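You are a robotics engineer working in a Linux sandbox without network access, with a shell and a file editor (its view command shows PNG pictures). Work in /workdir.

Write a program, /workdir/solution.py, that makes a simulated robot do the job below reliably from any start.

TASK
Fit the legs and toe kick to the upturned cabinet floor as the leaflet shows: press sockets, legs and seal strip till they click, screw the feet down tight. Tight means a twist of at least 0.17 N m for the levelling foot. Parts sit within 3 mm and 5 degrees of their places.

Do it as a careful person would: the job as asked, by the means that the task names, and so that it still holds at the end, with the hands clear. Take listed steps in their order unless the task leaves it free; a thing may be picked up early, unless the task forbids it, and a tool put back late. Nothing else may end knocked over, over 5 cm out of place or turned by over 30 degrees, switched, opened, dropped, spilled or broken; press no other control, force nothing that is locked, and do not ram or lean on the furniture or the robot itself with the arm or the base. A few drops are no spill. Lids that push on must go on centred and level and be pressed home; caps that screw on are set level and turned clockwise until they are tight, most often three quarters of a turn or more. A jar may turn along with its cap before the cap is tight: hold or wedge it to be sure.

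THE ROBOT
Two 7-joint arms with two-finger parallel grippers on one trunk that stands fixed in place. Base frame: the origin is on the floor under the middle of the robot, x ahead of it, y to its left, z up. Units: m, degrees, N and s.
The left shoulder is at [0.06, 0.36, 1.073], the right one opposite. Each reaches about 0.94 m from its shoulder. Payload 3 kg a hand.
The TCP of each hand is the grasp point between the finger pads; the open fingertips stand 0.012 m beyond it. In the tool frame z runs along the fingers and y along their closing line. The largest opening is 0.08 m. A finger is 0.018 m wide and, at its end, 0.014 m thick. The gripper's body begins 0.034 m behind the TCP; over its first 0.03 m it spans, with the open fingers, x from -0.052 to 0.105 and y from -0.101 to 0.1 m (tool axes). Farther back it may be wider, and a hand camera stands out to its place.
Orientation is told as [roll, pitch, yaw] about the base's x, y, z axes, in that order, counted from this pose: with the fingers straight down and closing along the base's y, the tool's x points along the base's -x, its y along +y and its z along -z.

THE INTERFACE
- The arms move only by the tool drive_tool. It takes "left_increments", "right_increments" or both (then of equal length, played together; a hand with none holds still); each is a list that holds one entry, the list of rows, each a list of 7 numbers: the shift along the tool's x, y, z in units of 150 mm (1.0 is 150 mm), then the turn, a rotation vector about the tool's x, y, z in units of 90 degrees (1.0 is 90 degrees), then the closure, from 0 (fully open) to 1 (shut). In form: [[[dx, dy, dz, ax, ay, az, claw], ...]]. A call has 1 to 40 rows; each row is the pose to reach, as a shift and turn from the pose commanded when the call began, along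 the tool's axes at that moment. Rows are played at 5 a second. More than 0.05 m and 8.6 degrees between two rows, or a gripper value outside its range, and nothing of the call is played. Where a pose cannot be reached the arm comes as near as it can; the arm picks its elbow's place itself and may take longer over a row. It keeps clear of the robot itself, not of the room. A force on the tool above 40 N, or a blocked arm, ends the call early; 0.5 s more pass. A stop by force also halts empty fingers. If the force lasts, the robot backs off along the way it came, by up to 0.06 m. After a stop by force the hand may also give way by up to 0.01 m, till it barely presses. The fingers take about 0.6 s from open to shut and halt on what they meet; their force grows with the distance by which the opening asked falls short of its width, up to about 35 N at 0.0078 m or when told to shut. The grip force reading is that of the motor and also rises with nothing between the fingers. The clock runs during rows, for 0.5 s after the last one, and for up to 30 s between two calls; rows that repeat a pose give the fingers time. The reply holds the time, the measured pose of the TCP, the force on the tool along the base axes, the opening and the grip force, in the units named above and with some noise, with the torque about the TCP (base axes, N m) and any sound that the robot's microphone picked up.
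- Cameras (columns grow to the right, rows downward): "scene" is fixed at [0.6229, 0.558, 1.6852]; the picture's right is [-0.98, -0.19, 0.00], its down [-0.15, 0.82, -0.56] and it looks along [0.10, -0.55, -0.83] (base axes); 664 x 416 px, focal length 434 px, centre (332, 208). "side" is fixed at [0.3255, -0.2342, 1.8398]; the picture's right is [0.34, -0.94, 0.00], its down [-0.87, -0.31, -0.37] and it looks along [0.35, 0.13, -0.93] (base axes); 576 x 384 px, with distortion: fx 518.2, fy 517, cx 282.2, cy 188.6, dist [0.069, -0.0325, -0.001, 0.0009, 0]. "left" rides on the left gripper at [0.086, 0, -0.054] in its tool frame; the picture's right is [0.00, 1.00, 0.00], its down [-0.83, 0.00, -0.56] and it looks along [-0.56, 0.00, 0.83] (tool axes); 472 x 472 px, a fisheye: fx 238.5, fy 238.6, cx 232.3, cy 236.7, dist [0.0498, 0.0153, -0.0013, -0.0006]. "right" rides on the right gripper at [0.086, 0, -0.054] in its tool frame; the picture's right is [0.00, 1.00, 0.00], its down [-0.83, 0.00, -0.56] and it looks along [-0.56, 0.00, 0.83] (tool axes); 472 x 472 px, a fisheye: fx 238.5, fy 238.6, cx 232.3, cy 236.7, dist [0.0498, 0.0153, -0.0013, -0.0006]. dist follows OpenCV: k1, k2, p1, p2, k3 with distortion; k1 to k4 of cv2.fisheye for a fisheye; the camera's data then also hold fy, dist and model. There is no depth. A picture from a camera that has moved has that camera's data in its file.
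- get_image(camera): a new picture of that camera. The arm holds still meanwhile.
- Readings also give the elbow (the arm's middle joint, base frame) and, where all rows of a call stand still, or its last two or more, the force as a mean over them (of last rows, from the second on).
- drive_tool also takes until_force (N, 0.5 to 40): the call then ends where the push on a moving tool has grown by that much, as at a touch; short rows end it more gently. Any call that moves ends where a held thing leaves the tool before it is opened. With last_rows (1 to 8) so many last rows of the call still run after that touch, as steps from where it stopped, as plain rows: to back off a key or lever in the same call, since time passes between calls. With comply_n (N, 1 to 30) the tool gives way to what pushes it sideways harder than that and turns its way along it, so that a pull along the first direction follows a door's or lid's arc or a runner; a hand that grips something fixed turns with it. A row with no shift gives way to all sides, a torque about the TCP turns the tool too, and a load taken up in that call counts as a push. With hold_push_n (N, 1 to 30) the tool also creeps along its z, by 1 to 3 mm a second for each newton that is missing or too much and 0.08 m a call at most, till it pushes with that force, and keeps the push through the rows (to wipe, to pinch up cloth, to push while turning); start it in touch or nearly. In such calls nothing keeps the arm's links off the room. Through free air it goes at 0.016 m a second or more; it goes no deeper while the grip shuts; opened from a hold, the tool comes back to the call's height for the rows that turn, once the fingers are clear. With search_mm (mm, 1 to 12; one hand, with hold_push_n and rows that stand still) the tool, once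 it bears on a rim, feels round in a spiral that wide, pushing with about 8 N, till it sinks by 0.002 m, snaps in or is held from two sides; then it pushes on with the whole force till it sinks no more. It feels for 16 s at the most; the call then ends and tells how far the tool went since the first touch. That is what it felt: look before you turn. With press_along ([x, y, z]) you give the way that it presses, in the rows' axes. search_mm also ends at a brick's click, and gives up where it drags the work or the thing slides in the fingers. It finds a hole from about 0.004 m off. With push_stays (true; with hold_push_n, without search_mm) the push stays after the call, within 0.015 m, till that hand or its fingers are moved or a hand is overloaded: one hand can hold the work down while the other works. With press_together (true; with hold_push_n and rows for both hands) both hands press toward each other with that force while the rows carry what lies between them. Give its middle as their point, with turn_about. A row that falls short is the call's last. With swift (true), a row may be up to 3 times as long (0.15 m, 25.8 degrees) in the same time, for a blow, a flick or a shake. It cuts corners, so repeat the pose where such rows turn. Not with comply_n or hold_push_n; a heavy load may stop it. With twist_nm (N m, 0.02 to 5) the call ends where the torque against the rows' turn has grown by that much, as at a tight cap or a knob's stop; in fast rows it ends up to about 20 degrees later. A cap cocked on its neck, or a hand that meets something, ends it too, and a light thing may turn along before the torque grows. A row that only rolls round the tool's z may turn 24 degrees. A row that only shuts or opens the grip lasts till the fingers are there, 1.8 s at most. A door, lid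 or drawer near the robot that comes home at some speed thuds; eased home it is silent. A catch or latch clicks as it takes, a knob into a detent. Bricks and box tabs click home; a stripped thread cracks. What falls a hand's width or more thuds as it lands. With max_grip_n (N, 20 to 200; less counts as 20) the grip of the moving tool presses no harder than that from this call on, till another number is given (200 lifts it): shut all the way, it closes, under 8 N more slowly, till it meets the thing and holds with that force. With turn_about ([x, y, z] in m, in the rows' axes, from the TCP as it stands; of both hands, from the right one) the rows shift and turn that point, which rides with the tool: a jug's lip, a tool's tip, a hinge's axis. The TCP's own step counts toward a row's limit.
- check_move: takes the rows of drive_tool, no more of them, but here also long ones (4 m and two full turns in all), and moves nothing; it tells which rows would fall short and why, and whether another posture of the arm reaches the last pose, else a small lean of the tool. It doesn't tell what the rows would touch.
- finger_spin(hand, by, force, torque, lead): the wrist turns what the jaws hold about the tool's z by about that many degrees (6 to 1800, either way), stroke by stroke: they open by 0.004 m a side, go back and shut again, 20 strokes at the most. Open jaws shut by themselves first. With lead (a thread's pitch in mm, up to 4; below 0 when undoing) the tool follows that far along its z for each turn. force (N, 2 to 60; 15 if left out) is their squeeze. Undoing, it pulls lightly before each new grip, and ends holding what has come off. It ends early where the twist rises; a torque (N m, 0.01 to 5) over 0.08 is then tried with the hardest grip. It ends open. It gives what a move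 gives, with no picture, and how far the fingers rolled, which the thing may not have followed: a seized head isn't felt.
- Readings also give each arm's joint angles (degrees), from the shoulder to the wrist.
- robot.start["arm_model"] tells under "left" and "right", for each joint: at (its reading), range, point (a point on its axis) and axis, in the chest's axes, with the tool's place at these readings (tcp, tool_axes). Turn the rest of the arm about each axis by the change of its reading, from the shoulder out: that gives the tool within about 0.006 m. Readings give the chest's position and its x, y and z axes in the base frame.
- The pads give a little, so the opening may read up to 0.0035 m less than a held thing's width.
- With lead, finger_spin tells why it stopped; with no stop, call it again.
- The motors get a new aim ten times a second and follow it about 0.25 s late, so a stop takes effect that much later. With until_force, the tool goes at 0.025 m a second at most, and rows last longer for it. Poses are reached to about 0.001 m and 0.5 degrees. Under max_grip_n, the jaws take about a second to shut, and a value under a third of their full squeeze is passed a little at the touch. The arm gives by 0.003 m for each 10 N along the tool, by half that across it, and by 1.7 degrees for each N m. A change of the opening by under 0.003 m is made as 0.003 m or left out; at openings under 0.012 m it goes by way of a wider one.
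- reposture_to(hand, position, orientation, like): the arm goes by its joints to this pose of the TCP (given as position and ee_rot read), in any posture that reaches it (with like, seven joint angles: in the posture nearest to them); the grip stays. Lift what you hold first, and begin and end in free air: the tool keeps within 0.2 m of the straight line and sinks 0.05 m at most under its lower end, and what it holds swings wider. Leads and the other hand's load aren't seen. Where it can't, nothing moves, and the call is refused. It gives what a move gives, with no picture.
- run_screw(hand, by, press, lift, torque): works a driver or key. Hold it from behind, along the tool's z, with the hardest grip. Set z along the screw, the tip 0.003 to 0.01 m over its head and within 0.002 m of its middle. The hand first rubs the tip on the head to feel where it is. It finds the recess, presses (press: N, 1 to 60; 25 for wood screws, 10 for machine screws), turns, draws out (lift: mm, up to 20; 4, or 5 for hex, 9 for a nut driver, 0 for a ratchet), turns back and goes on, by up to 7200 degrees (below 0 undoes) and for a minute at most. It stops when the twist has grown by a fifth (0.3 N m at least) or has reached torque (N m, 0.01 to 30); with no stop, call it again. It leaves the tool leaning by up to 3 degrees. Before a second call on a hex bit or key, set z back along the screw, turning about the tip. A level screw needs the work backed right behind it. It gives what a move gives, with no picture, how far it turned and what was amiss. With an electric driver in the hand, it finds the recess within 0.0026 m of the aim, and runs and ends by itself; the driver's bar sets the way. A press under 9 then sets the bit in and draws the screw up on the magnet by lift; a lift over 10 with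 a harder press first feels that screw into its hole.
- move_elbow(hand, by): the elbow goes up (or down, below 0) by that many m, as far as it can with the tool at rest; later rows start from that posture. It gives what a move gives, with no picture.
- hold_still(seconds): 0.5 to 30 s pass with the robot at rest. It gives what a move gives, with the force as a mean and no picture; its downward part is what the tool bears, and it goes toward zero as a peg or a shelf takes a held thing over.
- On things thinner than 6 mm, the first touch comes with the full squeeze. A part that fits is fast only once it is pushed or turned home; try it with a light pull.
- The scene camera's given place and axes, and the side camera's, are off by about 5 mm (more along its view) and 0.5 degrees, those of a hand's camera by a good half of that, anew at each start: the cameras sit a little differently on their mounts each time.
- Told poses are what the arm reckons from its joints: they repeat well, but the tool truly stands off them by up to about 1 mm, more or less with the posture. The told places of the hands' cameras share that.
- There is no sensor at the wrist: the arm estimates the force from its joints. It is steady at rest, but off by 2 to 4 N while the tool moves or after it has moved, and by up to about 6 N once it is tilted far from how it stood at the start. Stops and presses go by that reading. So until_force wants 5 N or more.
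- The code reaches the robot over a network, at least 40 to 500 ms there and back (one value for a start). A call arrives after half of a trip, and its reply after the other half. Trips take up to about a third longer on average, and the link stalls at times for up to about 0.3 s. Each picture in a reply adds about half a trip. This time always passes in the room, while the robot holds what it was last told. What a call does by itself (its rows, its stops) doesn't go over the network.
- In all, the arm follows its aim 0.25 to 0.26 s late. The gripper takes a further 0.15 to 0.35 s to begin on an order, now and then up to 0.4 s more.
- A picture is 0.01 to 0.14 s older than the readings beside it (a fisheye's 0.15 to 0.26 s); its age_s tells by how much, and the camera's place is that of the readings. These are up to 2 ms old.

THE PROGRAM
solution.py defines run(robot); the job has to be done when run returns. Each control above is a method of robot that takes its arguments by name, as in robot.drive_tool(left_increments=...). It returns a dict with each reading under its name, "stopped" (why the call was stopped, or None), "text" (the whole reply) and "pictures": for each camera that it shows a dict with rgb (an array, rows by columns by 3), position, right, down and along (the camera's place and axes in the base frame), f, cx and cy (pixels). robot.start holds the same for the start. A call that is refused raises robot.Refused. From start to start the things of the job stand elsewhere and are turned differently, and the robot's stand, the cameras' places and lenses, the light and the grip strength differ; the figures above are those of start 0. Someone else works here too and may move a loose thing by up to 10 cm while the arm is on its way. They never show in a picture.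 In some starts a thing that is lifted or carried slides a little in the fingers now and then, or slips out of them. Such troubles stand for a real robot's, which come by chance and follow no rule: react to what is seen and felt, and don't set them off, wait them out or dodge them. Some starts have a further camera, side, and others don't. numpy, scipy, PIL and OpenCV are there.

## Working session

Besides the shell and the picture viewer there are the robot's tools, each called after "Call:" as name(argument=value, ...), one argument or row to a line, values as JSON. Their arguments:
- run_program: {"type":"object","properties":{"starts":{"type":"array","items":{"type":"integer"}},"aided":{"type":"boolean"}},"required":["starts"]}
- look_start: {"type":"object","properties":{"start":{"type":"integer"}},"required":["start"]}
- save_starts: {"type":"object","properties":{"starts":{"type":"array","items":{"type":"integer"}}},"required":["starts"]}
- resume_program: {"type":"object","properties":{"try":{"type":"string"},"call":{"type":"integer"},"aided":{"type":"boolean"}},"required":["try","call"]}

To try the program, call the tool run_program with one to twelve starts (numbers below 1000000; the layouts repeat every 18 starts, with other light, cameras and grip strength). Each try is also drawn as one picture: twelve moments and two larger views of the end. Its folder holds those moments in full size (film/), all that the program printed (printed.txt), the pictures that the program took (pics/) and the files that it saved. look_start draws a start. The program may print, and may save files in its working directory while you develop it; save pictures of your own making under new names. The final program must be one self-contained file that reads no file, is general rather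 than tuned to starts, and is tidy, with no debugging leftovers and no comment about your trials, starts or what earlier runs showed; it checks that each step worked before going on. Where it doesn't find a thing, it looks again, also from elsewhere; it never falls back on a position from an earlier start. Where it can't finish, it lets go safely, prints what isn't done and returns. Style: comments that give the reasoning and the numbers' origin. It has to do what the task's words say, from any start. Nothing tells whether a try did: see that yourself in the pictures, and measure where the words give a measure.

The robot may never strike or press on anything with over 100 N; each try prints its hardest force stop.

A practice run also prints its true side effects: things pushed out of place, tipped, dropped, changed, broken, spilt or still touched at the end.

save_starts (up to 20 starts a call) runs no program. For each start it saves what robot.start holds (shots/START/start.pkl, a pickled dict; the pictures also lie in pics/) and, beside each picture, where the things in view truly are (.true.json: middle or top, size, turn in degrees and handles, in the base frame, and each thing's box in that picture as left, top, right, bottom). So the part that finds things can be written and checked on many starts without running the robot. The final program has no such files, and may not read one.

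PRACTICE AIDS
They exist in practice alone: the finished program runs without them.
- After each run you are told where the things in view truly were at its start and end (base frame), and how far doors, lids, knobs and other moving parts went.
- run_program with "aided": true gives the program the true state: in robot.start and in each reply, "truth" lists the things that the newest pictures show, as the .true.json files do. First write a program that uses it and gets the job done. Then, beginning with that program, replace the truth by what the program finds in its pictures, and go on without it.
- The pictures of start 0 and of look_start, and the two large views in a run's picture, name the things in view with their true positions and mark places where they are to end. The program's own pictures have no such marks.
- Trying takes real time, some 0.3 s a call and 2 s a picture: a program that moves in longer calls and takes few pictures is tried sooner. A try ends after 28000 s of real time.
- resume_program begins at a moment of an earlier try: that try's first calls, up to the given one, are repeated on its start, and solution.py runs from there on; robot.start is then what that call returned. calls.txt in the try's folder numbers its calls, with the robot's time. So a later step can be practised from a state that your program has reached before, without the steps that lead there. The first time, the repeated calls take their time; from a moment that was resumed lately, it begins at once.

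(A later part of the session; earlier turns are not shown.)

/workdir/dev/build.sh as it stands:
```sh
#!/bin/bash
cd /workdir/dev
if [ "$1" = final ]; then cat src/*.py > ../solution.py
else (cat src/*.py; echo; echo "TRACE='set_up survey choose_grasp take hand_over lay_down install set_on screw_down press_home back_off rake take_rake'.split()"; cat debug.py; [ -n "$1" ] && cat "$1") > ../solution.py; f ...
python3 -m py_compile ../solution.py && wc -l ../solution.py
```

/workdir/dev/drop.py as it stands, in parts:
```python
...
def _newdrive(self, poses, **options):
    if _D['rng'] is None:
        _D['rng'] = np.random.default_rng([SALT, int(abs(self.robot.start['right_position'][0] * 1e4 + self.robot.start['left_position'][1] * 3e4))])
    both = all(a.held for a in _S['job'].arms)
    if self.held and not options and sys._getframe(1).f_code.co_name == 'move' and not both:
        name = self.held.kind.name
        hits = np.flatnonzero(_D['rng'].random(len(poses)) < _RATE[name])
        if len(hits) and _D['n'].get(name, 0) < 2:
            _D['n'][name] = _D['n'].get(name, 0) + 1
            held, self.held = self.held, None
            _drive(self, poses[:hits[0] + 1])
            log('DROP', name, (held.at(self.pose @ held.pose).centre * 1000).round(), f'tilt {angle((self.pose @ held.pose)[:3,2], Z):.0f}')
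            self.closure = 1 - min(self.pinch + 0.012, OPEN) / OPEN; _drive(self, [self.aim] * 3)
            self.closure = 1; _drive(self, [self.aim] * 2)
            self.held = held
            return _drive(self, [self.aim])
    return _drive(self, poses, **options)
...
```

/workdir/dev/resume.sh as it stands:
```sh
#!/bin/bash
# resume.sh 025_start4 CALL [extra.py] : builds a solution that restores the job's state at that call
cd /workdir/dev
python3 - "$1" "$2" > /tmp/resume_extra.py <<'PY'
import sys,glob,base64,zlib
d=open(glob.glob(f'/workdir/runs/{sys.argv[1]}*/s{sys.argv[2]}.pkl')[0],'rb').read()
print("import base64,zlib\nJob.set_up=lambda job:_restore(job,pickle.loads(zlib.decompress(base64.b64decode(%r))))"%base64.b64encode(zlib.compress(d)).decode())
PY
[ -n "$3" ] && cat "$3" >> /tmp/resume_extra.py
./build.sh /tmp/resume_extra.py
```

```bash
cd /workdir/dev; W=200 ./B 045_start60 330 400 | head -20; ./resume.sh 045_start60 373
```

```text
[ 339 592.1] look 52 right HELD r leg err(tool) [-0.2 -0.9 13.7] tilt 87 vs 66 yaw 33
[ 339 592.1] hold 52 leg moved [-3. -0.8 8.7] 12.3 sup 0.50
[ 343 598.0] look 53 right HELD r leg err(tool) [3.2 0.7 5.9] tilt 10 vs 0 yaw -3
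[ 343 598.0] hold 53 leg moved [-0.9 -0.3 2.7] 0.6 sup 0.55
[ 345 599.8] look 54 right HELD r leg err(tool) [3.7 0.4 2.8] tilt 9 vs 0 yaw -3
[ 345 599.8] hold 54 leg moved [ 0.1 -0. -0.1] 0.0 sup 0.54
[ 348 614.2] < set_on [ 644.17 -177.56 810.43] lean [-10.48 7.47] yaw 55.0 1.2s z 813.6
[ 352 621.4] < choose_grasp Grasp(right toe kick@[ 816.8 -399. 760.3] g0 [ 814.88 -374.3 787.05] lean [0. 0.] yaw 4.4 cost 1) 0.3s 
[ 360 634.0] PRINT Trouble: the right hand did not get hold of the toe kick.
[ 371 647.1] found toe kick38@[ 781.7 -469.3 741. ] 0.86 | seal strip@[ 664.5 -472.1 730.8] 0.99
[ 371 647.1] < choose_grasp Grasp(right toe kick38@[ 781.7 -469.3 741. ] g0 AWKWARD [ 813.66 -464.57 780.18] lean [ 22.45 -18.47] yaw 174.3 cost 32) 44.9s 
[ 371 647.1] PRINT Trouble: no free way for the right arm.
[ 373 679.5] < choose_grasp Grasp(right toe kick38@[ 781.7 -469.3 741. ] g0 AWKWARD [ 813.66 -464.57 780.18] lean [ 22.45 -18.47] yaw 174.3 cost 32) 39.4s 
[ 373 679.5] PRINT Trouble: no free way for the right arm.
[ 373 679.5] < choose_grasp Grasp(right toe kick38@[ 781.7 -469.3 741. ] g0 AWKWARD [ 813.66 -464.57 780.18] lean [ 22.45 -18.47] yaw 174.3 cost 32) 41.9s 
[ 373 679.5] PRINT Trouble: no free way for the right arm.
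[ 373 679.5] < choose_grasp Grasp(right toe kick38@[ 781.7 -469.3 741. ] g0 AWKWARD [ 813.66 -464.57 780.18] lean [ 22.45 -18.47] yaw 174.3 cost 32) 43.0s 
[ 373 679.5] PRINT Trouble: no free way for the right arm.
[ 373 679.5] < choose_grasp Grasp(right toe kick38@[ 781.7 -469.3 741. ] g0 AWKWARD [ 813.66 -464.57 780.18] lean [ 22.45 -18.47] yaw 174.3 cost 32) 44.1s 
[ 373 679.5] PRINT Trouble: no free way for the right arm.
2248 ../solution.py
```

Call:
resume_program(
  try="045_start60",
  call=373,
  aided=true,
)

```text
start 60: the program ran to its end; ended at 1496 s after 402 calls; force stops 0; side effects: none; picture: runs/049_start60/film.png
truly, at the start (base frame, m): toe kick board middle [0.816, -0.399, 0.76], turned -176.0 degrees; leg socket middle [0.725, 0.339, 0.74], turned -105.0 degrees; leg socket middle [0.56, 0.312, 0.74], turned -2.0 degrees; leg socket middle [0.809, 0.324, 0.74], turned 104.0 degrees; leg socket middle [0.78, 0.206, 0.74], turned -167.0 degrees; cabinet leg middle [0.705, 0.252, 0.736], turned -76.0 degrees; cabinet leg middle [0.749, 0.105, 0.736], turned -24.0 degrees; cabinet leg middle [0.917, 0.258, 0.736], turned -51.0 degrees; cabinet leg middle [0.628, 0.107, 0.736], turned 12.0 degrees; levelling foot middle [0.579, -0.346, 0.736], turned 168.0 degrees; levelling foot middle [0.659, -0.311, 0.736], turned -97.0 degrees; levelling foot middle [0.755, -0.277, 0.736], turned -103.0 degrees; levelling foot middle [0.865, -0.289, 0.736], turned -106.0 degrees; floor seal strip middle [0.664, -0.472, 0.73], turned 179.0 degrees; cabinet floor panel middle [0.688, -0.085, 0.729], turned -90.0 degrees
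truly, at the end (base frame, m): toe kick board middle [0.629, -0.087, 0.778], turned -90.0 degrees; leg socket middle [0.642, -0.181, 0.748], turned 0.0 degrees; leg socket middle [0.772, 0.009, 0.748], turned 0.0 degrees; leg socket middle [0.772, -0.181, 0.748], turned 0.0 degrees; leg socket middle [0.642, 0.009, 0.748], turned 180.0 degrees; cabinet leg middle [0.772, 0.009, 0.783], turned 30.0 degrees; cabinet leg middle [0.772, -0.181, 0.783], turned 75.0 degrees; cabinet leg middle [0.642, -0.181, 0.783], turned 42.0 degrees; cabinet leg middle [0.642, 0.009, 0.783], turned -74.0 degrees; levelling foot middle [0.772, 0.009, 0.824], turned -57.0 degrees; levelling foot middle [0.642, 0.009, 0.824], turned 23.0 degrees; levelling foot middle [0.772, -0.181, 0.824], turned 1.0 degrees; levelling foot middle [0.642, -0.181, 0.824], turned 31.0 degrees; floor seal strip middle [0.604, -0.087, 0.819], turned -90.0 degrees; door plank middle [0.655, 0.578, 0.732], turned 0.0 degrees; door plank middle [0.655, 0.503, 0.732], turned 0.0 degrees
Trouble: the toe kick slipped out of the left hand.
All parts are fitted.
```

```bash
cd /workdir/dev; W=220 ./B 049 373 500 | head -34; W=200 ./T 049 "slipped" 6 0 | tail -12
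```

```text
[ 373 0.0] < choose_grasp Grasp(right toe kick38@[ 781.7 -469.3 741. ] g0 AWKWARD [ 813.66 -464.57 780.18] lean [ 22.45 -18.47] yaw 174.3 cost 32) 45.6s 
[ 385 727.0] look 60 right HELD r toe kick err(tool) [1.3 0. 0.9] tilt 24 vs 24 yaw -1
[ 385 727.0] hold 60 toe kick moved [ 2. -0.2 -2.7] 0.3 sup 0.77
[ 385 727.0] > lay_down right None
[ 385 727.0] < choose_grasp Grasp(left toe kick@[656.9 165. 760.3] g0 [644.53 186.51 787.05] lean [0. 0.] yaw -150.0 cost 2) 0.1s 
[ 395 748.7] < choose_grasp Grasp(left toe kick@[656.9 165. 760.3] g0 [644.53 186.51 787.05] lean [0. 0.] yaw -150.0 cost 2) 0.2s 
[ 412 776.9] look 62 left HELD l toe kick err(tool) [0.2 0.9 0.8] tilt 0 vs 0 yaw -0
[ 412 776.9] hold 62 toe kick moved [-0.4 -0.2 0.5] 0.7 sup 0.75
[ 413 780.9] PRINT Trouble: the toe kick slipped out of the left hand.
[ 426 797.7] found toe kick@[654.1 130.7 758.5] 0.88
[ 426 797.7] < choose_grasp Grasp(right toe kick@[654.1 130.7 758.5] g0 [638.04 149.68 788.18] lean [-0.09 -0.08] yaw 40.0 cost 3) 0.2s 
[ 439 848.1] look 67 right HELD r toe kick err(tool) [ 0.1 -1.1 -0.9] tilt 0 vs 0 yaw 0
[ 439 848.1] hold 67 toe kick moved [-0.8 0.5 -1.4] 0.4 sup 0.78
[ 443 856.7] look 68 right HELD r toe kick err(tool) [ 0.6 -0.5 0.2] tilt 1 vs 0 yaw -0
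[ 443 856.7] hold 68 toe kick moved [-0.2 -0.1 0.2] 0.9 sup 0.68
[ 445 865.8] < set_on [604.09 -86.19 806.77] lean [-0.98 -0.48] yaw 90.3 2.5s z 807.8
[ 448 869.9] < choose_grasp Grasp(right foot@[ 579.5 -347.1 736.3] g0 [ 579.52 -347.14 750.05] lean [0. 0.] yaw 45.0 cost 18) 2.3s 
[ 456 884.1] look 70 right HELD r foot err(tool) [-0.7 0.1 0.5] tilt 0 vs 0 yaw -12
[ 456 884.1] hold 70 foot moved [ 0. 0.2 -0.2] 0.3 sup 0.90
[ 461 892.4] look 71 right HELD r foot err(tool) [-0.8 0.2 -0.1] tilt 0 vs 0 yaw -12
[ 461 892.4] hold 71 foot moved [-0.1 0.1 -0. ] 0.1 sup 0.90
[ 463 896.9] < set_on [772.62 9.41 837.32] lean [-0.05 -0.43] yaw -179.9 0.7s z 847.1
[ 468 909.3] stroke 255 proud 7.5 twist 0.02
[ 468 909.3] > screw_down 0
[ 482 938.2] stroke 255 proud 5.5 twist -0.03
[ 495 964.6] stroke 255 proud 3.7 twist 0.00
[ 408 771.5] . l 6 [643.7 185.1 831.5] [0.0, 0.2, -149.6] F [-1.6, 0.1, 1.3] o 0.0301 0.1 
[ 409 773.9] . l 9 {'until_force': 7} [643.4 185.7 786.9] [0.0, 0.2, -149.6] F [-1.5, -0.5, 1.4] o 0.0301 0.0 
[ 410 775.3] . l 2 {'max_grip_n': 200} [643.1 185.8 786.9] [-0.1, 0.3, -149.6] F [-1.4, -0.1, 1.4] o 0.0161 49.2 
[ 411 776.9] . l 5 [643.1 186.3 823.6] [-0.1, -0.2, -149.6] F [-2.5, -0.3, -2.9] o 0.0161 49.1 
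[ 412 776.9] look 62 left HELD l toe kick err(tool) [0.2 0.9 0.8] tilt 0 vs 0 yaw -0
[ 412 776.9] hold 62 toe kick moved [-0.4 -0.2 0.5] 0.7 sup 0.75
[ 412 776.9] ADVANCE toe kick None
[ 412 776.9] > install left None [605.01 -84.96 805.23] lean [ 0.29 -0.65] yaw -89.7 0
[ 412 776.9] > set_on left None [605.01 -84.96 805.23] lean [ 0.29 -0.65] yaw -89.7
[ 413 780.9] . l 6 [634.7 122.4 868.4] [0.0, 0.2, -135.3] F [0.2, -1.5, 1.3] o 0.0 36.9 STOP  5 (left hand): the held thing left the tool; 
[ 413 780.9] PRINT Trouble: the toe kick slipped out of the left hand.
[ 413 780.9] > back_off
```

```bash
cd /workdir/dev; (echo "SALT=11"; sed "s/^_RATE = .*/_RATE = {'socket': 0, 'leg': 0, 'toe kick': 0.09, 'foot': 0, 'seal strip': 0.06}/; s/_D\['n'\].get(name, 0) < 2/_D['n'].get(name, 0) < 3/" drop.py) > /tmp/x.py; ./build.sh /tmp/x.py
```

```text
2271 ../solution.py
```

Call:
run_program(
  starts=[65,66,69,70,71,72,73,74,75,76,77,78],
  aided=true,
)

```text
start 65: the program ran to its end; ended at 1896 s after 894 calls; force stops 0; side effects: none; picture: runs/050_start65/film.png
truly, at the start (base frame, m): toe kick board middle [0.696, -0.375, 0.76], turned -178.0 degrees; leg socket middle [0.673, 0.2, 0.74], turned 136.0 degrees; leg socket middle [0.606, 0.108, 0.74], turned 35.0 degrees; leg socket middle [0.735, 0.355, 0.74], turned 120.0 degrees; leg socket middle [0.779, 0.198, 0.74], turned 171.0 degrees; cabinet leg middle [0.771, 0.116, 0.736], turned 149.0 degrees; cabinet leg middle [0.786, 0.284, 0.736], turned 112.0 degrees; cabinet leg middle [0.611, 0.289, 0.736], turned -41.0 degrees; cabinet leg middle [0.93, 0.255, 0.736], turned -77.0 degrees; levelling foot middle [0.579, -0.278, 0.736], turned -4.0 degrees; levelling foot middle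 [0.658, -0.261, 0.736], turned -91.0 degrees; levelling foot middle [0.737, -0.264, 0.736], turned 84.0 degrees; levelling foot middle [0.917, -0.317, 0.736], turned 7.0 degrees; floor seal strip middle [0.745, -0.463, 0.73], turned 10.0 degrees; door plank middle [0.655, 0.428, 0.732], turned 0.0 degrees; door plank middle [0.655, 0.503, 0.732], turned 0.0 degrees
truly, at the end (base frame, m): toe kick board middle [0.629, -0.086, 0.778], turned -90.0 degrees; leg socket middle [0.642, 0.01, 0.748], turned 90.0 degrees; leg socket middle [0.772, 0.01, 0.748], turned 90.0 degrees; leg socket middle [0.642, -0.18, 0.748], turned 0.0 degrees; leg socket middle [0.772, -0.18, 0.748], turned 180.0 degrees; cabinet leg middle [0.772, -0.18, 0.783], turned 44.0 degrees; cabinet leg middle [0.642, 0.01, 0.783], turned -179.0 degrees; cabinet leg middle [0.772, 0.01, 0.783], turned 45.0 degrees; cabinet leg middle [0.642, -0.18, 0.783], turned 27.0 degrees; levelling foot middle [0.772, 0.01, 0.824], turned 101.0 degrees; levelling foot middle [0.772, -0.18, 0.824], turned -46.0 degrees; levelling foot middle [0.642, 0.01, 0.824], turned 163.0 degrees; levelling foot middle [0.642, -0.18, 0.824], turned 127.0 degrees; floor seal strip middle [0.604, -0.085, 0.818], turned 90.0 degrees; door plank middle [0.655, 0.578, 0.732], turned 0.0 degrees; door plank middle [0.655, 0.503, 0.732], turned 0.0 degrees
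Trouble: the socket is not where it was.
Trouble: the socket slipped out of the left hand.
Trouble: the socket slipped out of the left hand.
Trouble: the toe kick slipped out of the right hand.
Trouble: the toe kick slipped out of the left hand.
Trouble: the right arm did not get there (out of reach).
Trouble: the seal strip slipped out of the right hand.
Trouble: the seal strip slipped out of the right hand.
All parts are fitted.

start 66: the program ran to its end; ended at 2061 s after 1004 calls; force stops 27, the hardest at 44 N; side effects: none; picture: runs/050_start66/film.png
truly, at the start (base frame, m): toe kick board middle [0.681, -0.392, 0.76], turned 179.0 degrees; leg socket middle [0.647, 0.093, 0.74], turned 94.0 degrees; leg socket middle [0.701, 0.345, 0.74], turned -172.0 degrees; leg socket middle [0.904, 0.23, 0.74], turned 75.0 degrees; leg socket middle [0.583, 0.184, 0.74], turned -41.0 degrees; cabinet leg middle [0.719, 0.145, 0.736], turned 76.0 degrees; cabinet leg middle [0.74, 0.225, 0.736], turned -14.0 degrees; cabinet leg middle [0.817, 0.258, 0.736], turned -62.0 degrees; cabinet leg middle [0.832, 0.377, 0.736], turned -45.0 degrees; levelling foot middle [0.586, -0.295, 0.736], turned 32.0 degrees; levelling foot middle [0.667, -0.29, 0.736], turned -86.0 degrees; levelling foot middle [0.913, -0.346, 0.736], turned 98.0 degrees; levelling foot middle [0.773, -0.274, 0.736], turned 98.0 degrees; floor seal strip middle [0.686, -0.468, 0.73], turned -6.0 degrees; cabinet floor panel middle [0.688, -0.085, 0.729], turned -90.0 degrees; cabinet leg leaflet middle [0.935, -0.046, 0.853], turned -91.0 degrees
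truly, at the end (base frame, m): toe kick board middle [0.632, -0.085, 0.778], turned -90.0 degrees; leg socket middle [0.774, -0.18, 0.748], turned 90.0 degrees; leg socket middle [0.644, 0.01, 0.748], turned 180.0 degrees; leg socket middle [0.644, -0.18, 0.748], turned 90.0 degrees; leg socket middle [0.774, 0.01, 0.748], turned 0.0 degrees; cabinet leg middle [0.644, 0.01, 0.783], turned 75.0 degrees; cabinet leg middle [0.644, -0.18, 0.783], turned 60.0 degrees; cabinet leg middle [0.774, 0.01, 0.783], turned 45.0 degrees; cabinet leg middle [0.774, -0.18, 0.783], turned 60.0 degrees; levelling foot middle [0.774, 0.01, 0.824], turned -162.0 degrees; levelling foot middle [0.644, 0.01, 0.824], turned 19.0 degrees; levelling foot middle [0.644, -0.18, 0.824], turned -142.0 degrees; levelling foot middle [0.774, -0.18, 0.824], turned -157.0 degrees; floor seal strip middle [0.606, -0.085, 0.819], turned -90.0 degrees; door plank middle [0.655, 0.578, 0.732], turned 0.0 degrees; door plank middle [0.655, 0.503, 0.732], turned 0.0 degrees
Trouble: the toe kick slipped out of the right hand.
Trouble: the toe kick slipped out of the right hand.
Trouble: the right arm did not get there (out of reach).
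Trouble: the seal strip slipped out of the right hand.
Trouble: the seal strip is not where it was.
Trouble: the seal strip did not click.
Trouble: the seal strip did not click.
Trouble: the seal strip did not click.
All parts are fitted.

start 69: the program ran to its end; ended at 2085 s after 966 calls; force stops 0; side effects: none; picture: runs/050_start69/film.png
truly, at the start (base frame, m): toe kick board middle [0.671, -0.373, 0.76], turned -4.0 degrees; leg socket middle [0.736, 0.217, 0.74], turned -74.0 degrees; leg socket middle [0.698, 0.106, 0.74], turned 43.0 degrees; leg socket middle [0.551, 0.088, 0.74], turned 87.0 degrees; leg socket middle [0.601, 0.257, 0.74], turned 32.0 degrees; cabinet leg middle [0.89, 0.267, 0.736], turned 174.0 degrees; cabinet leg middle [0.797, 0.363, 0.736], turned -76.0 degrees; cabinet leg middle [0.571, 0.167, 0.736], turned -138.0 degrees; cabinet leg middle [0.774, 0.095, 0.736], turned 148.0 degrees; levelling foot middle [0.567, -0.276, 0.736], turned -91.0 degrees; levelling foot middle [0.668, -0.285, 0.736], turned -104.0 degrees; levelling foot middle [0.777, -0.274, 0.736], turned -97.0 degrees; levelling foot middle [0.854, -0.377, 0.736], turned 73.0 degrees; floor seal strip middle [0.739, -0.484, 0.73], turned 0.0 degrees; cabinet floor panel middle [0.688, -0.085, 0.729], turned -90.0 degrees; door plank middle [0.655, 0.428, 0.732], turned 0.0 degrees
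truly, at the end (base frame, m): toe kick board middle [0.629, -0.085, 0.778], turned -90.0 degrees; leg socket middle [0.642, 0.009, 0.748], turned -90.0 degrees; leg socket middle [0.642, -0.181, 0.748], turned 90.0 degrees; leg socket middle [0.772, -0.181, 0.748], turned 0.0 degrees; leg socket middle [0.772, 0.009, 0.748], turned 90.0 degrees; cabinet leg middle [0.642, -0.181, 0.783], turned 118.0 degrees; cabinet leg middle [0.772, 0.009, 0.783], turned 45.0 degrees; cabinet leg middle [0.772, -0.181, 0.783], turned 35.0 degrees; cabinet leg middle [0.642, 0.009, 0.783], turned -65.0 degrees; levelling foot middle [0.642, 0.009, 0.824], turned -13.0 degrees; levelling foot middle [0.772, -0.181, 0.824], turned -14.0 degrees; levelling foot middle [0.772, 0.009, 0.824], turned 24.0 degrees; levelling foot middle [0.642, -0.181, 0.824], turned -103.0 degrees; floor seal strip middle [0.604, -0.085, 0.818], turned 90.0 degrees; door plank middle [0.655, 0.578, 0.732], turned 0.0 degrees; door plank middle [0.655, 0.503, 0.732], turned 0.0 degrees
Trouble: the leg slipped out of the left hand.
Trouble: the leg slipped out of the left hand.
Trouble: the leg slipped out of the left hand.
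Trouble: the leg slipped out of the right hand.
Trouble: the toe kick slipped out of the right hand.
Trouble: the toe kick slipped out of the right hand.
Trouble: the seal strip slipped out of the right hand.
Trouble: the seal strip slipped out of the right hand.
Trouble: the seal strip slipped out of the right hand.
All parts are fitted.

start 70: the program ran to its end; ended at 2619 s after 1108 calls; force stops 0; side effects: none; picture: runs/050_start70/film.png
truly, at the start (base frame, m): toe kick board middle [0.668, -0.37, 0.76], turned -179.0 degrees; leg socket middle [0.628, 0.126, 0.74], turned -88.0 degrees; leg socket middle [0.59, 0.276, 0.74], turned -32.0 degrees; leg socket middle [0.757, 0.231, 0.74], turned 65.0 degrees; leg socket middle [0.757, 0.139, 0.74], turned -104.0 degrees; cabinet leg middle [0.834, 0.339, 0.736], turned -8.0 degrees; cabinet leg middle [0.667, 0.212, 0.736], turned 89.0 degrees; cabinet leg middle [0.85, 0.235, 0.736], turned 175.0 degrees; cabinet leg middle [0.542, 0.153, 0.736], turned 66.0 degrees; levelling foot middle [0.578, -0.278, 0.736], turned -177.0 degrees; levelling foot middle [0.669, -0.281, 0.736], turned -87.0 degrees; levelling foot middle [0.815, -0.287, 0.736], turned -82.0 degrees; levelling foot middle [0.902, -0.325, 0.736], turned 30.0 degrees; floor seal strip middle [0.678, -0.441, 0.73], turned 1.0 degrees; cabinet floor panel middle [0.688, -0.085, 0.729], turned -90.0 degrees; door plank middle [0.655, 0.428, 0.732], turned 0.0 degrees
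truly, at the end (base frame, m): toe kick board middle [0.631, -0.084, 0.778], turned -90.0 degrees; leg socket middle [0.773, -0.18, 0.748], turned -90.0 degrees; leg socket middle [0.643, -0.18, 0.748], turned 0.0 degrees; leg socket middle [0.773, 0.01, 0.748], turned 90.0 degrees; leg socket middle [0.643, 0.01, 0.748], turned -90.0 degrees; cabinet leg middle [0.773, -0.18, 0.783], turned 61.0 degrees; cabinet leg middle [0.643, 0.01, 0.783], turned 75.0 degrees; cabinet leg middle [0.643, -0.18, 0.783], turned 61.0 degrees; cabinet leg middle [0.773, 0.01, 0.783], turned -60.0 degrees; levelling foot middle [0.773, 0.01, 0.824], turned -167.0 degrees; levelling foot middle [0.643, 0.01, 0.824], turned 18.0 degrees; levelling foot middle [0.773, -0.18, 0.824], turned 23.0 degrees; levelling foot middle [0.643, -0.18, 0.824], turned 151.0 degrees; floor seal strip middle [0.72, -0.105, 0.785], turned 14.0 degrees; door plank middle [0.655, 0.578, 0.732], turned 0.0 degrees; door plank middle [0.655, 0.503, 0.732], turned 0.0 degrees
Trouble: the toe kick slipped out of the right hand.
Trouble: the toe kick slipped out of the right hand.
Trouble: the toe kick slipped out of the right hand.
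Trouble: the seal strip slipped out of the right hand.
Trouble: the seal strip slipped out of the right hand.
Trouble: the left hand did not get hold of the seal strip.
Trouble: the left hand did not get hold of the seal strip.
Trouble: the left hand did not get hold of the seal strip.
Trouble: the seal strip slipped out of the right hand.
Trouble: no part of the next kind is in sight and in reach.
Trouble: no part of the next kind is in sight and in reach.
Trouble: no part of the next kind is in sight and in reach.
Not done: seal strip.

start 71: the program ran to its end; ended at 1664 s after 858 calls; force stops 1, the hardest at 40 N; side effects: none; picture: runs/050_start71/film.png
truly, at the start (base frame, m): toe kick board middle [0.833, -0.386, 0.76], turned 175.0 degrees; leg socket middle [0.612, 0.123, 0.74], turned -36.0 degrees; leg socket middle [0.598, 0.295, 0.74], turned 69.0 degrees; leg socket middle [0.766, 0.126, 0.74], turned -98.0 degrees; leg socket middle [0.675, 0.208, 0.74], turned -79.0 degrees; cabinet leg middle [0.773, 0.222, 0.736], turned 156.0 degrees; cabinet leg middle [0.897, 0.263, 0.736], turned 32.0 degrees; cabinet leg middle [0.742, 0.364, 0.736], turned 164.0 degrees; cabinet leg middle [0.825, 0.326, 0.736], turned -85.0 degrees; levelling foot middle [0.64, -0.357, 0.736], turned 92.0 degrees; levelling foot middle [0.636, -0.269, 0.736], turned -87.0 degrees; levelling foot middle [0.861, -0.286, 0.736], turned 9.0 degrees; levelling foot middle [0.581, -0.435, 0.736], turned -57.0 degrees; floor seal strip middle [0.81, -0.493, 0.73], turned 171.0 degrees; door plank middle [0.655, 0.578, 0.732], turned 0.0 degrees; door plank middle [0.655, 0.503, 0.732], turned 0.0 degrees
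truly, at the end (base frame, m): toe kick board middle [0.63, -0.085, 0.779], turned -90.0 degrees; leg socket middle [0.772, -0.18, 0.748], turned -90.0 degrees; leg socket middle [0.773, 0.01, 0.748], turned 90.0 degrees; leg socket middle [0.642, -0.18, 0.748], turned -90.0 degrees; leg socket middle [0.643, 0.01, 0.748], turned -90.0 degrees; cabinet leg middle [0.643, 0.01, 0.783], turned 75.0 degrees; cabinet leg middle [0.642, -0.18, 0.783], turned 71.0 degrees; cabinet leg middle [0.773, 0.01, 0.783], turned 120.0 degrees; cabinet leg middle [0.772, -0.18, 0.783], turned 60.0 degrees; levelling foot middle [0.773, 0.01, 0.824], turned -133.0 degrees; levelling foot middle [0.643, 0.01, 0.824], turned 18.0 degrees; levelling foot middle [0.642, -0.18, 0.824], turned 133.0 degrees; levelling foot middle [0.772, -0.18, 0.824], turned 78.0 degrees; floor seal strip middle [0.604, -0.085, 0.819], turned 90.0 degrees; door plank middle [0.655, 0.578, 0.732], turned 0.0 degrees; door plank middle [0.655, 0.503, 0.732], turned 0.0 degrees
Trouble: the leg is not where it was.
Trouble: the toe kick slipped out of the right hand.
Trouble: the seal strip slipped out of the right hand.
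Trouble: the seal strip is not where it was.
Trouble: the left arm did not get there (stopped in row 4 (right hand): the force on the tool passed its limit at 40 N (the readings are from after the stop); the commanded pose is now the measured one).
All parts are fitted.

start 72: the program ran to its end; ended at 2273 s after 1064 calls; force stops 0; side effects: none; picture: runs/050_start72/film.png
truly, at the start (base frame, m): toe kick board middle [0.692, -0.389, 0.76], turned 180.0 degrees; leg socket middle [0.612, 0.118, 0.74], turned 137.0 degrees; leg socket middle [0.781, 0.343, 0.74], turned -28.0 degrees; leg socket middle [0.708, 0.124, 0.74], turned 65.0 degrees; leg socket middle [0.925, 0.328, 0.74], turned -129.0 degrees; cabinet leg middle [0.706, 0.285, 0.736], turned -97.0 degrees; cabinet leg middle [0.811, 0.249, 0.736], turned 162.0 degrees; cabinet leg middle [0.917, 0.25, 0.736], turned 176.0 degrees; cabinet leg middle [0.606, 0.234, 0.736], turned 99.0 degrees; levelling foot middle [0.583, -0.266, 0.736], turned -176.0 degrees; levelling foot middle [0.652, -0.294, 0.736], turned -93.0 degrees; levelling foot middle [0.784, -0.295, 0.736], turned 34.0 degrees; levelling foot middle [0.891, -0.347, 0.736], turned -23.0 degrees; floor seal strip middle [0.7, -0.488, 0.73], turned 171.0 degrees; cabinet floor panel middle [0.688, -0.085, 0.729], turned -90.0 degrees
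truly, at the end (base frame, m): toe kick board middle [0.629, -0.086, 0.778], turned -90.0 degrees; leg socket middle [0.772, 0.009, 0.748], turned -180.0 degrees; leg socket middle [0.642, 0.009, 0.748], turned -90.0 degrees; leg socket middle [0.772, -0.181, 0.748], turned 90.0 degrees; leg socket middle [0.642, -0.181, 0.748], turned 180.0 degrees; cabinet leg middle [0.772, 0.009, 0.783], turned 41.0 degrees; cabinet leg middle [0.772, -0.181, 0.783], turned 60.0 degrees; cabinet leg middle [0.642, -0.181, 0.783], turned 37.0 degrees; cabinet leg middle [0.642, 0.009, 0.783], turned -75.0 degrees; levelling foot middle [0.642, 0.009, 0.824], turned 81.0 degrees; levelling foot middle [0.772, -0.181, 0.824], turned -48.0 degrees; levelling foot middle [0.772, 0.009, 0.824], turned -160.0 degrees; levelling foot middle [0.642, -0.181, 0.824], turned 112.0 degrees; floor seal strip middle [0.67, -0.108, 0.798], turned -135.0 degrees; door plank middle [0.655, 0.578, 0.732], turned 0.0 degrees; door plank middle [0.655, 0.503, 0.732], turned 0.0 degrees
Trouble: the toe kick slipped out of the right hand.
Trouble: the toe kick slipped out of the right hand.
Trouble: the seal strip slipped out of the right hand.
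Trouble: the seal strip slipped out of the right hand.
Trouble: the seal strip slipped out of the right hand.
Trouble: the seal strip slipped out of the right hand.
Trouble: no part of the next kind is in sight and in reach.
Trouble: no part of the next kind is in sight and in reach.
Trouble: no part of the next kind is in sight and in reach.
Not done: seal strip.

start 73: the program ran to its end; ended at 2414 s after 1128 calls; force stops 0; side effects: none; picture: runs/050_start73/film.png
truly, at the start (base frame, m): toe kick board middle [0.774, -0.394, 0.76], turned -179.0 degrees; leg socket middle [0.568, 0.317, 0.74], turned 157.0 degrees; leg socket middle [0.768, 0.133, 0.74], turned -166.0 degrees; leg socket middle [0.561, 0.198, 0.74], turned 110.0 degrees; leg socket middle [0.677, 0.357, 0.74], turned -87.0 degrees; cabinet leg middle [0.671, 0.221, 0.736], turned 48.0 degrees; cabinet leg middle [0.785, 0.236, 0.736], turned 95.0 degrees; cabinet leg middle [0.934, 0.252, 0.736], turned 170.0 degrees; cabinet leg middle [0.811, 0.355, 0.736], turned 75.0 degrees; levelling foot middle [0.571, -0.28, 0.736], turned -108.0 degrees; levelling foot middle [0.656, -0.285, 0.736], turned -73.0 degrees; levelling foot middle [0.742, -0.285, 0.736], turned -110.0 degrees; levelling foot middle [0.869, -0.288, 0.736], turned -110.0 degrees; floor seal strip middle [0.68, -0.502, 0.73], turned 0.0 degrees; door plank middle [0.655, 0.428, 0.732], turned 0.0 degrees; cabinet floor panel middle [0.688, -0.085, 0.729], turned -90.0 degrees
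truly, at the end (base frame, m): toe kick board middle [0.629, -0.085, 0.778], turned -90.0 degrees; leg socket middle [0.772, 0.009, 0.748], turned 180.0 degrees; leg socket middle [0.642, 0.009, 0.748], turned 179.0 degrees; leg socket middle [0.772, -0.181, 0.748], turned 180.0 degrees; leg socket middle [0.642, -0.181, 0.748], turned -180.0 degrees; cabinet leg middle [0.772, 0.009, 0.783], turned 45.0 degrees; cabinet leg middle [0.642, 0.009, 0.783], turned 75.0 degrees; cabinet leg middle [0.642, -0.181, 0.783], turned 120.0 degrees; cabinet leg middle [0.772, -0.181, 0.783], turned 78.0 degrees; levelling foot middle [0.772, 0.009, 0.824], turned 42.0 degrees; levelling foot middle [0.772, -0.181, 0.824], turned -68.0 degrees; levelling foot middle [0.642, 0.009, 0.824], turned -30.0 degrees; levelling foot middle [0.642, -0.181, 0.824], turned 45.0 degrees; floor seal strip middle [0.604, -0.085, 0.818], turned 90.0 degrees; door plank middle [0.655, 0.578, 0.732], turned 0.0 degrees; door plank middle [0.655, 0.503, 0.732], turned 0.0 degrees
Trouble: the socket slipped out of the right hand.
Trouble: the socket slipped out of the right hand.
Trouble: the toe kick slipped out of the right hand.
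Trouble: the toe kick slipped out of the right hand.
Trouble: the right hand did not get hold of the toe kick.
Trouble: the foot is not where it was.
Trouble: the seal strip slipped out of the right hand.
Trouble: the seal strip slipped out of the right hand.
All parts are fitted.

start 74: the program ran to its end; ended at 1817 s after 909 calls; force stops 0; side effects: none; picture: runs/050_start74/film.png
truly, at the start (base frame, m): toe kick board middle [0.835, -0.404, 0.76], turned -3.0 degrees; leg socket middle [0.575, 0.106, 0.74], turned 58.0 degrees; leg socket middle [0.715, 0.319, 0.74], turned 19.0 degrees; leg socket middle [0.637, 0.349, 0.74], turned 171.0 degrees; leg socket middle [0.686, 0.203, 0.74], turned 111.0 degrees; cabinet leg middle [0.69, 0.129, 0.736], turned 2.0 degrees; cabinet leg middle [0.606, 0.26, 0.736], turned -91.0 degrees; cabinet leg middle [0.805, 0.243, 0.736], turned 19.0 degrees; cabinet leg middle [0.876, 0.356, 0.736], turned -41.0 degrees; levelling foot middle [0.611, -0.287, 0.736], turned 30.0 degrees; levelling foot middle [0.721, -0.287, 0.736], turned -70.0 degrees; levelling foot middle [0.628, -0.395, 0.736], turned -101.0 degrees; levelling foot middle [0.827, -0.311, 0.736], turned 26.0 degrees; floor seal strip middle [0.714, -0.489, 0.73], turned 3.0 degrees; cabinet floor panel middle [0.688, -0.085, 0.729], turned -90.0 degrees; door plank middle [0.655, 0.428, 0.732], turned 0.0 degrees
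truly, at the end (base frame, m): toe kick board middle [0.629, -0.085, 0.778], turned -90.0 degrees; leg socket middle [0.772, 0.009, 0.748], turned 90.0 degrees; leg socket middle [0.642, 0.009, 0.748], turned 0.0 degrees; leg socket middle [0.642, -0.181, 0.748], turned 90.0 degrees; leg socket middle [0.772, -0.181, 0.748], turned 90.0 degrees; cabinet leg middle [0.642, 0.009, 0.783], turned 75.0 degrees; cabinet leg middle [0.772, 0.009, 0.783], turned 45.0 degrees; cabinet leg middle [0.772, -0.181, 0.783], turned 60.0 degrees; cabinet leg middle [0.642, -0.181, 0.783], turned 59.0 degrees; levelling foot middle [0.772, -0.181, 0.824], turned 135.0 degrees; levelling foot middle [0.642, -0.181, 0.824], turned 68.0 degrees; levelling foot middle [0.772, 0.009, 0.824], turned -57.0 degrees; levelling foot middle [0.642, 0.009, 0.824], turned 177.0 degrees; floor seal strip middle [0.604, -0.085, 0.818], turned 90.0 degrees; door plank middle [0.655, 0.578, 0.732], turned 0.0 degrees; door plank middle [0.655, 0.503, 0.732], turned 0.0 degrees
Trouble: the toe kick slipped out of the right hand.
Trouble: the right arm did not get there (out of reach).
Trouble: the toe kick slipped out of the right hand.
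Trouble: the seal strip slipped out of the right hand.
All parts are fitted.

start 75: the program ran to its end; ended at 3663 s after 1502 calls; force stops 0; side effects: none; picture: runs/050_start75/film.png
truly, at the start (base frame, m): toe kick board middle [0.684, -0.389, 0.76], turned -176.0 degrees; leg socket middle [0.731, 0.275, 0.74], turned 33.0 degrees; leg socket middle [0.693, 0.123, 0.74], turned 85.0 degrees; leg socket middle [0.771, 0.124, 0.74], turned 23.0 degrees; leg socket middle [0.687, 0.357, 0.74], turned 13.0 degrees; cabinet leg middle [0.598, 0.17, 0.736], turned 71.0 degrees; cabinet leg middle [0.931, 0.374, 0.736], turned 160.0 degrees; cabinet leg middle [0.845, 0.251, 0.736], turned -104.0 degrees; cabinet leg middle [0.582, 0.3, 0.736], turned -14.0 degrees; levelling foot middle [0.58, -0.274, 0.736], turned 147.0 degrees; levelling foot middle [0.677, -0.289, 0.736], turned -92.0 degrees; levelling foot middle [0.768, -0.291, 0.736], turned -77.0 degrees; levelling foot middle [0.896, -0.35, 0.736], turned -98.0 degrees; floor seal strip middle [0.761, -0.484, 0.73], turned -4.0 degrees; cabinet floor panel middle [0.688, -0.085, 0.729], turned -90.0 degrees; door plank middle [0.655, 0.428, 0.732], turned 0.0 degrees
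truly, at the end (base frame, m): toe kick board middle [0.631, -0.085, 0.778], turned -90.0 degrees; leg socket middle [0.774, 0.009, 0.748], turned 90.0 degrees; leg socket middle [0.644, -0.18, 0.748], turned 1.0 degrees; leg socket middle [0.644, 0.01, 0.748], turned -90.0 degrees; leg socket middle [0.774, -0.181, 0.748], turned 0.0 degrees; cabinet leg middle [0.774, 0.009, 0.783], turned -60.0 degrees; cabinet leg middle [0.644, -0.18, 0.783], turned 94.0 degrees; cabinet leg middle [0.644, 0.01, 0.783], turned 59.0 degrees; cabinet leg middle [0.774, -0.181, 0.783], turned 60.0 degrees; levelling foot middle [0.774, 0.009, 0.824], turned -106.0 degrees; levelling foot middle [0.644, 0.01, 0.824], turned -63.0 degrees; levelling foot middle [0.644, -0.18, 0.824], turned 10.0 degrees; levelling foot middle [0.774, -0.181, 0.824], turned 52.0 degrees; floor seal strip middle [0.643, -0.177, 0.851], turned 63.0 degrees; door plank middle [0.655, 0.578, 0.732], turned 0.0 degrees; door plank middle [0.655, 0.503, 0.732], turned 0.0 degrees
Trouble: the socket slipped out of the left hand.
Trouble: the right arm did not get there (out of reach).
Trouble: the toe kick slipped out of the right hand.
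Trouble: the toe kick is not where it was.
Trouble: the toe kick slipped out of the right hand.
Trouble: the toe kick slipped out of the right hand.
Trouble: no part of the next kind is in sight and in reach.
Trouble: the foot is not where it was.
Trouble: the foot is not where it was.
Trouble: the seal strip slipped out of the right hand.
Trouble: no part of the next kind is in sight and in reach.
Trouble: no part of the next kind is in sight and in reach.
Trouble: no part of the next kind is in sight and in reach.
Not done: seal strip.

start 76: the program ran to its end; ended at 2132 s after 764 calls; force stops 0; side effects: cl foot1 on the floor; picture: runs/050_start76/film.png
truly, at the start (base frame, m): toe kick board middle [0.694, -0.404, 0.76], turned 178.0 degrees; leg socket middle [0.689, 0.338, 0.74], turned 41.0 degrees; leg socket middle [0.57, 0.112, 0.74], turned 34.0 degrees; leg socket middle [0.579, 0.207, 0.74], turned 27.0 degrees; leg socket middle [0.572, 0.306, 0.74], turned 163.0 degrees; cabinet leg middle [0.731, 0.132, 0.736], turned -48.0 degrees; cabinet leg middle [0.873, 0.308, 0.736], turned 26.0 degrees; cabinet leg middle [0.755, 0.226, 0.736], turned -128.0 degrees; cabinet leg middle [0.654, 0.209, 0.736], turned -79.0 degrees; levelling foot middle [0.579, -0.321, 0.736], turned 86.0 degrees; levelling foot middle [0.678, -0.322, 0.736], turned -97.0 degrees; levelling foot middle [0.765, -0.311, 0.736], turned -94.0 degrees; levelling foot middle [0.94, -0.311, 0.736], turned -102.0 degrees; floor seal strip middle [0.665, -0.491, 0.73], turned 8.0 degrees; door plank middle [0.655, 0.428, 0.732], turned 0.0 degrees; cabinet floor panel middle [0.688, -0.085, 0.729], turned -90.0 degrees
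truly, at the end (base frame, m): toe kick board middle [0.63, -0.085, 0.778], turned -90.0 degrees; leg socket middle [0.643, 0.009, 0.748], turned 0.0 degrees; leg socket middle [0.773, -0.18, 0.748], turned 0.0 degrees; leg socket middle [0.643, -0.181, 0.748], turned 0.0 degrees; leg socket middle [0.773, 0.01, 0.748], turned -180.0 degrees; cabinet leg middle [0.643, 0.009, 0.783], turned 75.0 degrees; cabinet leg middle [0.643, -0.181, 0.783], turned 60.0 degrees; cabinet leg middle [0.773, -0.18, 0.783], turned 79.0 degrees; cabinet leg middle [0.773, 0.01, 0.783], turned 50.0 degrees; levelling foot middle [0.269, -0.34, 0.016], turned 76.0 degrees; levelling foot middle [0.675, -0.356, 0.736], turned -79.0 degrees; levelling foot middle [0.758, -0.334, 0.736], turned -58.0 degrees; levelling foot middle [0.94, -0.311, 0.736], turned -102.0 degrees; floor seal strip middle [0.665, -0.491, 0.73], turned 8.0 degrees; door plank middle [0.655, 0.578, 0.732], turned 0.0 degrees; door plank middle [0.655, 0.503, 0.732], turned 0.0 degrees
Trouble: the socket slipped out of the right hand.
Trouble: the toe kick slipped out of the right hand.
Trouble: the toe kick slipped out of the right hand.
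Trouble: the toe kick is not where it was.
Trouble: the toe kick slipped out of the right hand.
Trouble: the foot is not where it was.
Trouble: the foot is not where it was.
Trouble: there is less room round the foot than it seemed.
Trouble: there is less room round the foot than it seemed.
Trouble: the foot is not where it was.
Trouble: there is less room round the foot than it seemed.
Trouble: the foot is not where it was.
Trouble: there is less room round the foot than it seemed.
Trouble: the foot is not where it was.
Trouble: there is less room round the foot than it seemed.
Trouble: there is less room round the foot than it seemed.
Trouble: the foot is not where it was.
Trouble: there is less room round the foot than it seemed.
Trouble: the foot is not where it was.
Trouble: there is less room round the foot than it seemed.
Trouble: there is less room round the foot than it seemed.
Trouble: the foot is not where it was.
Trouble: there is less room round the foot than it seemed.
Trouble: the right hand did not get hold of the foot.
Trouble: the right hand did not get hold of the foot.
Not done: foot, foot, foot, foot, seal strip.

start 77: the program ran to its end; ended at 2531 s after 1119 calls; force stops 1, the hardest at 44 N; side effects: none; picture: runs/050_start77/film.png
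truly, at the start (base frame, m): toe kick board middle [0.79, -0.483, 0.76], turned 180.0 degrees; leg socket middle [0.741, 0.101, 0.74], turned 60.0 degrees; leg socket middle [0.674, 0.197, 0.74], turned -105.0 degrees; leg socket middle [0.688, 0.299, 0.74], turned -173.0 degrees; leg socket middle [0.91, 0.328, 0.74], turned 113.0 degrees; cabinet leg middle [0.616, 0.061, 0.736], turned -171.0 degrees; cabinet leg middle [0.58, 0.202, 0.736], turned -133.0 degrees; cabinet leg middle [0.773, 0.207, 0.736], turned 171.0 degrees; cabinet leg middle [0.837, 0.082, 0.736], turned 97.0 degrees; levelling foot middle [0.721, -0.399, 0.736], turned -67.0 degrees; levelling foot middle [0.735, -0.323, 0.736], turned -87.0 degrees; levelling foot middle [0.803, -0.37, 0.736], turned -2.0 degrees; levelling foot middle [0.902, -0.366, 0.736], turned -21.0 degrees; floor seal strip middle [0.747, -0.547, 0.73], turned -1.0 degrees; door plank middle [0.705, 0.378, 0.732], turned 0.0 degrees; door plank middle [0.705, 0.453, 0.732], turned 0.0 degrees
truly, at the end (base frame, m): toe kick board middle [0.68, -0.134, 0.778], turned -90.0 degrees; leg socket middle [0.823, -0.04, 0.748], turned 0.0 degrees; leg socket middle [0.823, -0.23, 0.748], turned -91.0 degrees; leg socket middle [0.693, -0.04, 0.748], turned 179.0 degrees; leg socket middle [0.693, -0.23, 0.748], turned -1.0 degrees; cabinet leg middle [0.693, -0.04, 0.783], turned 75.0 degrees; cabinet leg middle [0.823, -0.04, 0.783], turned 30.0 degrees; cabinet leg middle [0.823, -0.23, 0.783], turned 45.0 degrees; cabinet leg middle [0.693, -0.23, 0.783], turned 56.0 degrees; levelling foot middle [0.823, -0.04, 0.824], turned -67.0 degrees; levelling foot middle [0.693, -0.04, 0.824], turned 3.0 degrees;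 levelling foot middle [0.823, -0.23, 0.824], turned 148.0 degrees; levelling foot middle [0.693, -0.23, 0.824], turned 113.0 degrees; floor seal strip middle [0.234, -0.026, 0.056], turned 129.0 degrees; door plank middle [0.705, 0.528, 0.732], turned 0.0 degrees; door plank middle [0.705, 0.453, 0.732], turned 0.0 degrees
Trouble: the toe kick slipped out of the right hand.
Trouble: the toe kick slipped out of the left hand.
Trouble: the toe kick slipped out of the right hand.
Trouble: the seal strip slipped out of the right hand.
Trouble: the seal strip slipped out of the left hand.
Trouble: no part of the next kind is in sight and in reach.
Trouble: no part of the next kind is in sight and in reach.
Trouble: no part of the next kind is in sight and in reach.
Not done: seal strip.

start 78: the program ran to its end; ended at 2147 s after 967 calls; force stops 0; side effects: cl strip on the floor; picture: runs/050_start78/film.png
truly, at the start (base frame, m): toe kick board middle [0.816, -0.399, 0.76], turned -176.0 degrees; leg socket middle [0.725, 0.339, 0.74], turned -105.0 degrees; leg socket middle [0.56, 0.312, 0.74], turned -2.0 degrees; leg socket middle [0.809, 0.324, 0.74], turned 104.0 degrees; leg socket middle [0.78, 0.206, 0.74], turned -167.0 degrees; cabinet leg middle [0.705, 0.252, 0.736], turned -76.0 degrees; cabinet leg middle [0.749, 0.105, 0.736], turned -24.0 degrees; cabinet leg middle [0.917, 0.258, 0.736], turned -51.0 degrees; cabinet leg middle [0.628, 0.107, 0.736], turned 12.0 degrees; levelling foot middle [0.579, -0.346, 0.736], turned 168.0 degrees; levelling foot middle [0.659, -0.311, 0.736], turned -97.0 degrees; levelling foot middle [0.755, -0.277, 0.736], turned -103.0 degrees; levelling foot middle [0.865, -0.289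, 0.736], turned -106.0 degrees; floor seal strip middle [0.664, -0.472, 0.73], turned 179.0 degrees; cabinet floor panel middle [0.688, -0.085, 0.729], turned -90.0 degrees; door plank middle [0.655, 0.428, 0.732], turned 0.0 degrees
truly, at the end (base frame, m): toe kick board middle [0.63, -0.084, 0.778], turned -90.0 degrees; leg socket middle [0.643, -0.18, 0.748], turned 180.0 degrees; leg socket middle [0.773, 0.01, 0.748], turned 0.0 degrees; leg socket middle [0.773, -0.18, 0.748], turned 0.0 degrees; leg socket middle [0.643, 0.01, 0.748], turned 180.0 degrees; cabinet leg middle [0.773, 0.01, 0.783], turned 31.0 degrees; cabinet leg middle [0.773, -0.18, 0.783], turned 60.0 degrees; cabinet leg middle [0.643, -0.18, 0.783], turned 44.0 degrees; cabinet leg middle [0.643, 0.01, 0.783], turned -75.0 degrees; levelling foot middle [0.773, 0.01, 0.824], turned -27.0 degrees; levelling foot middle [0.643, 0.01, 0.824], turned 23.0 degrees; levelling foot middle [0.773, -0.18, 0.824], turned 17.0 degrees; levelling foot middle [0.643, -0.18, 0.824], turned 29.0 degrees; floor seal strip middle [0.435, -0.118, 0.009], turned 68.0 degrees; door plank middle [0.655, 0.578, 0.732], turned 0.0 degrees; door plank middle [0.655, 0.503, 0.732], turned 0.0 degrees
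Trouble: the socket slipped out of the left hand.
Trouble: the toe kick slipped out of the right hand.
Trouble: the seal strip slipped out of the right hand.
Trouble: no part of the next kind is in sight and in reach.
Trouble: no part of the next kind is in sight and in reach.
Trouble: no part of the next kind is in sight and in reach.
Not done: seal strip.
```

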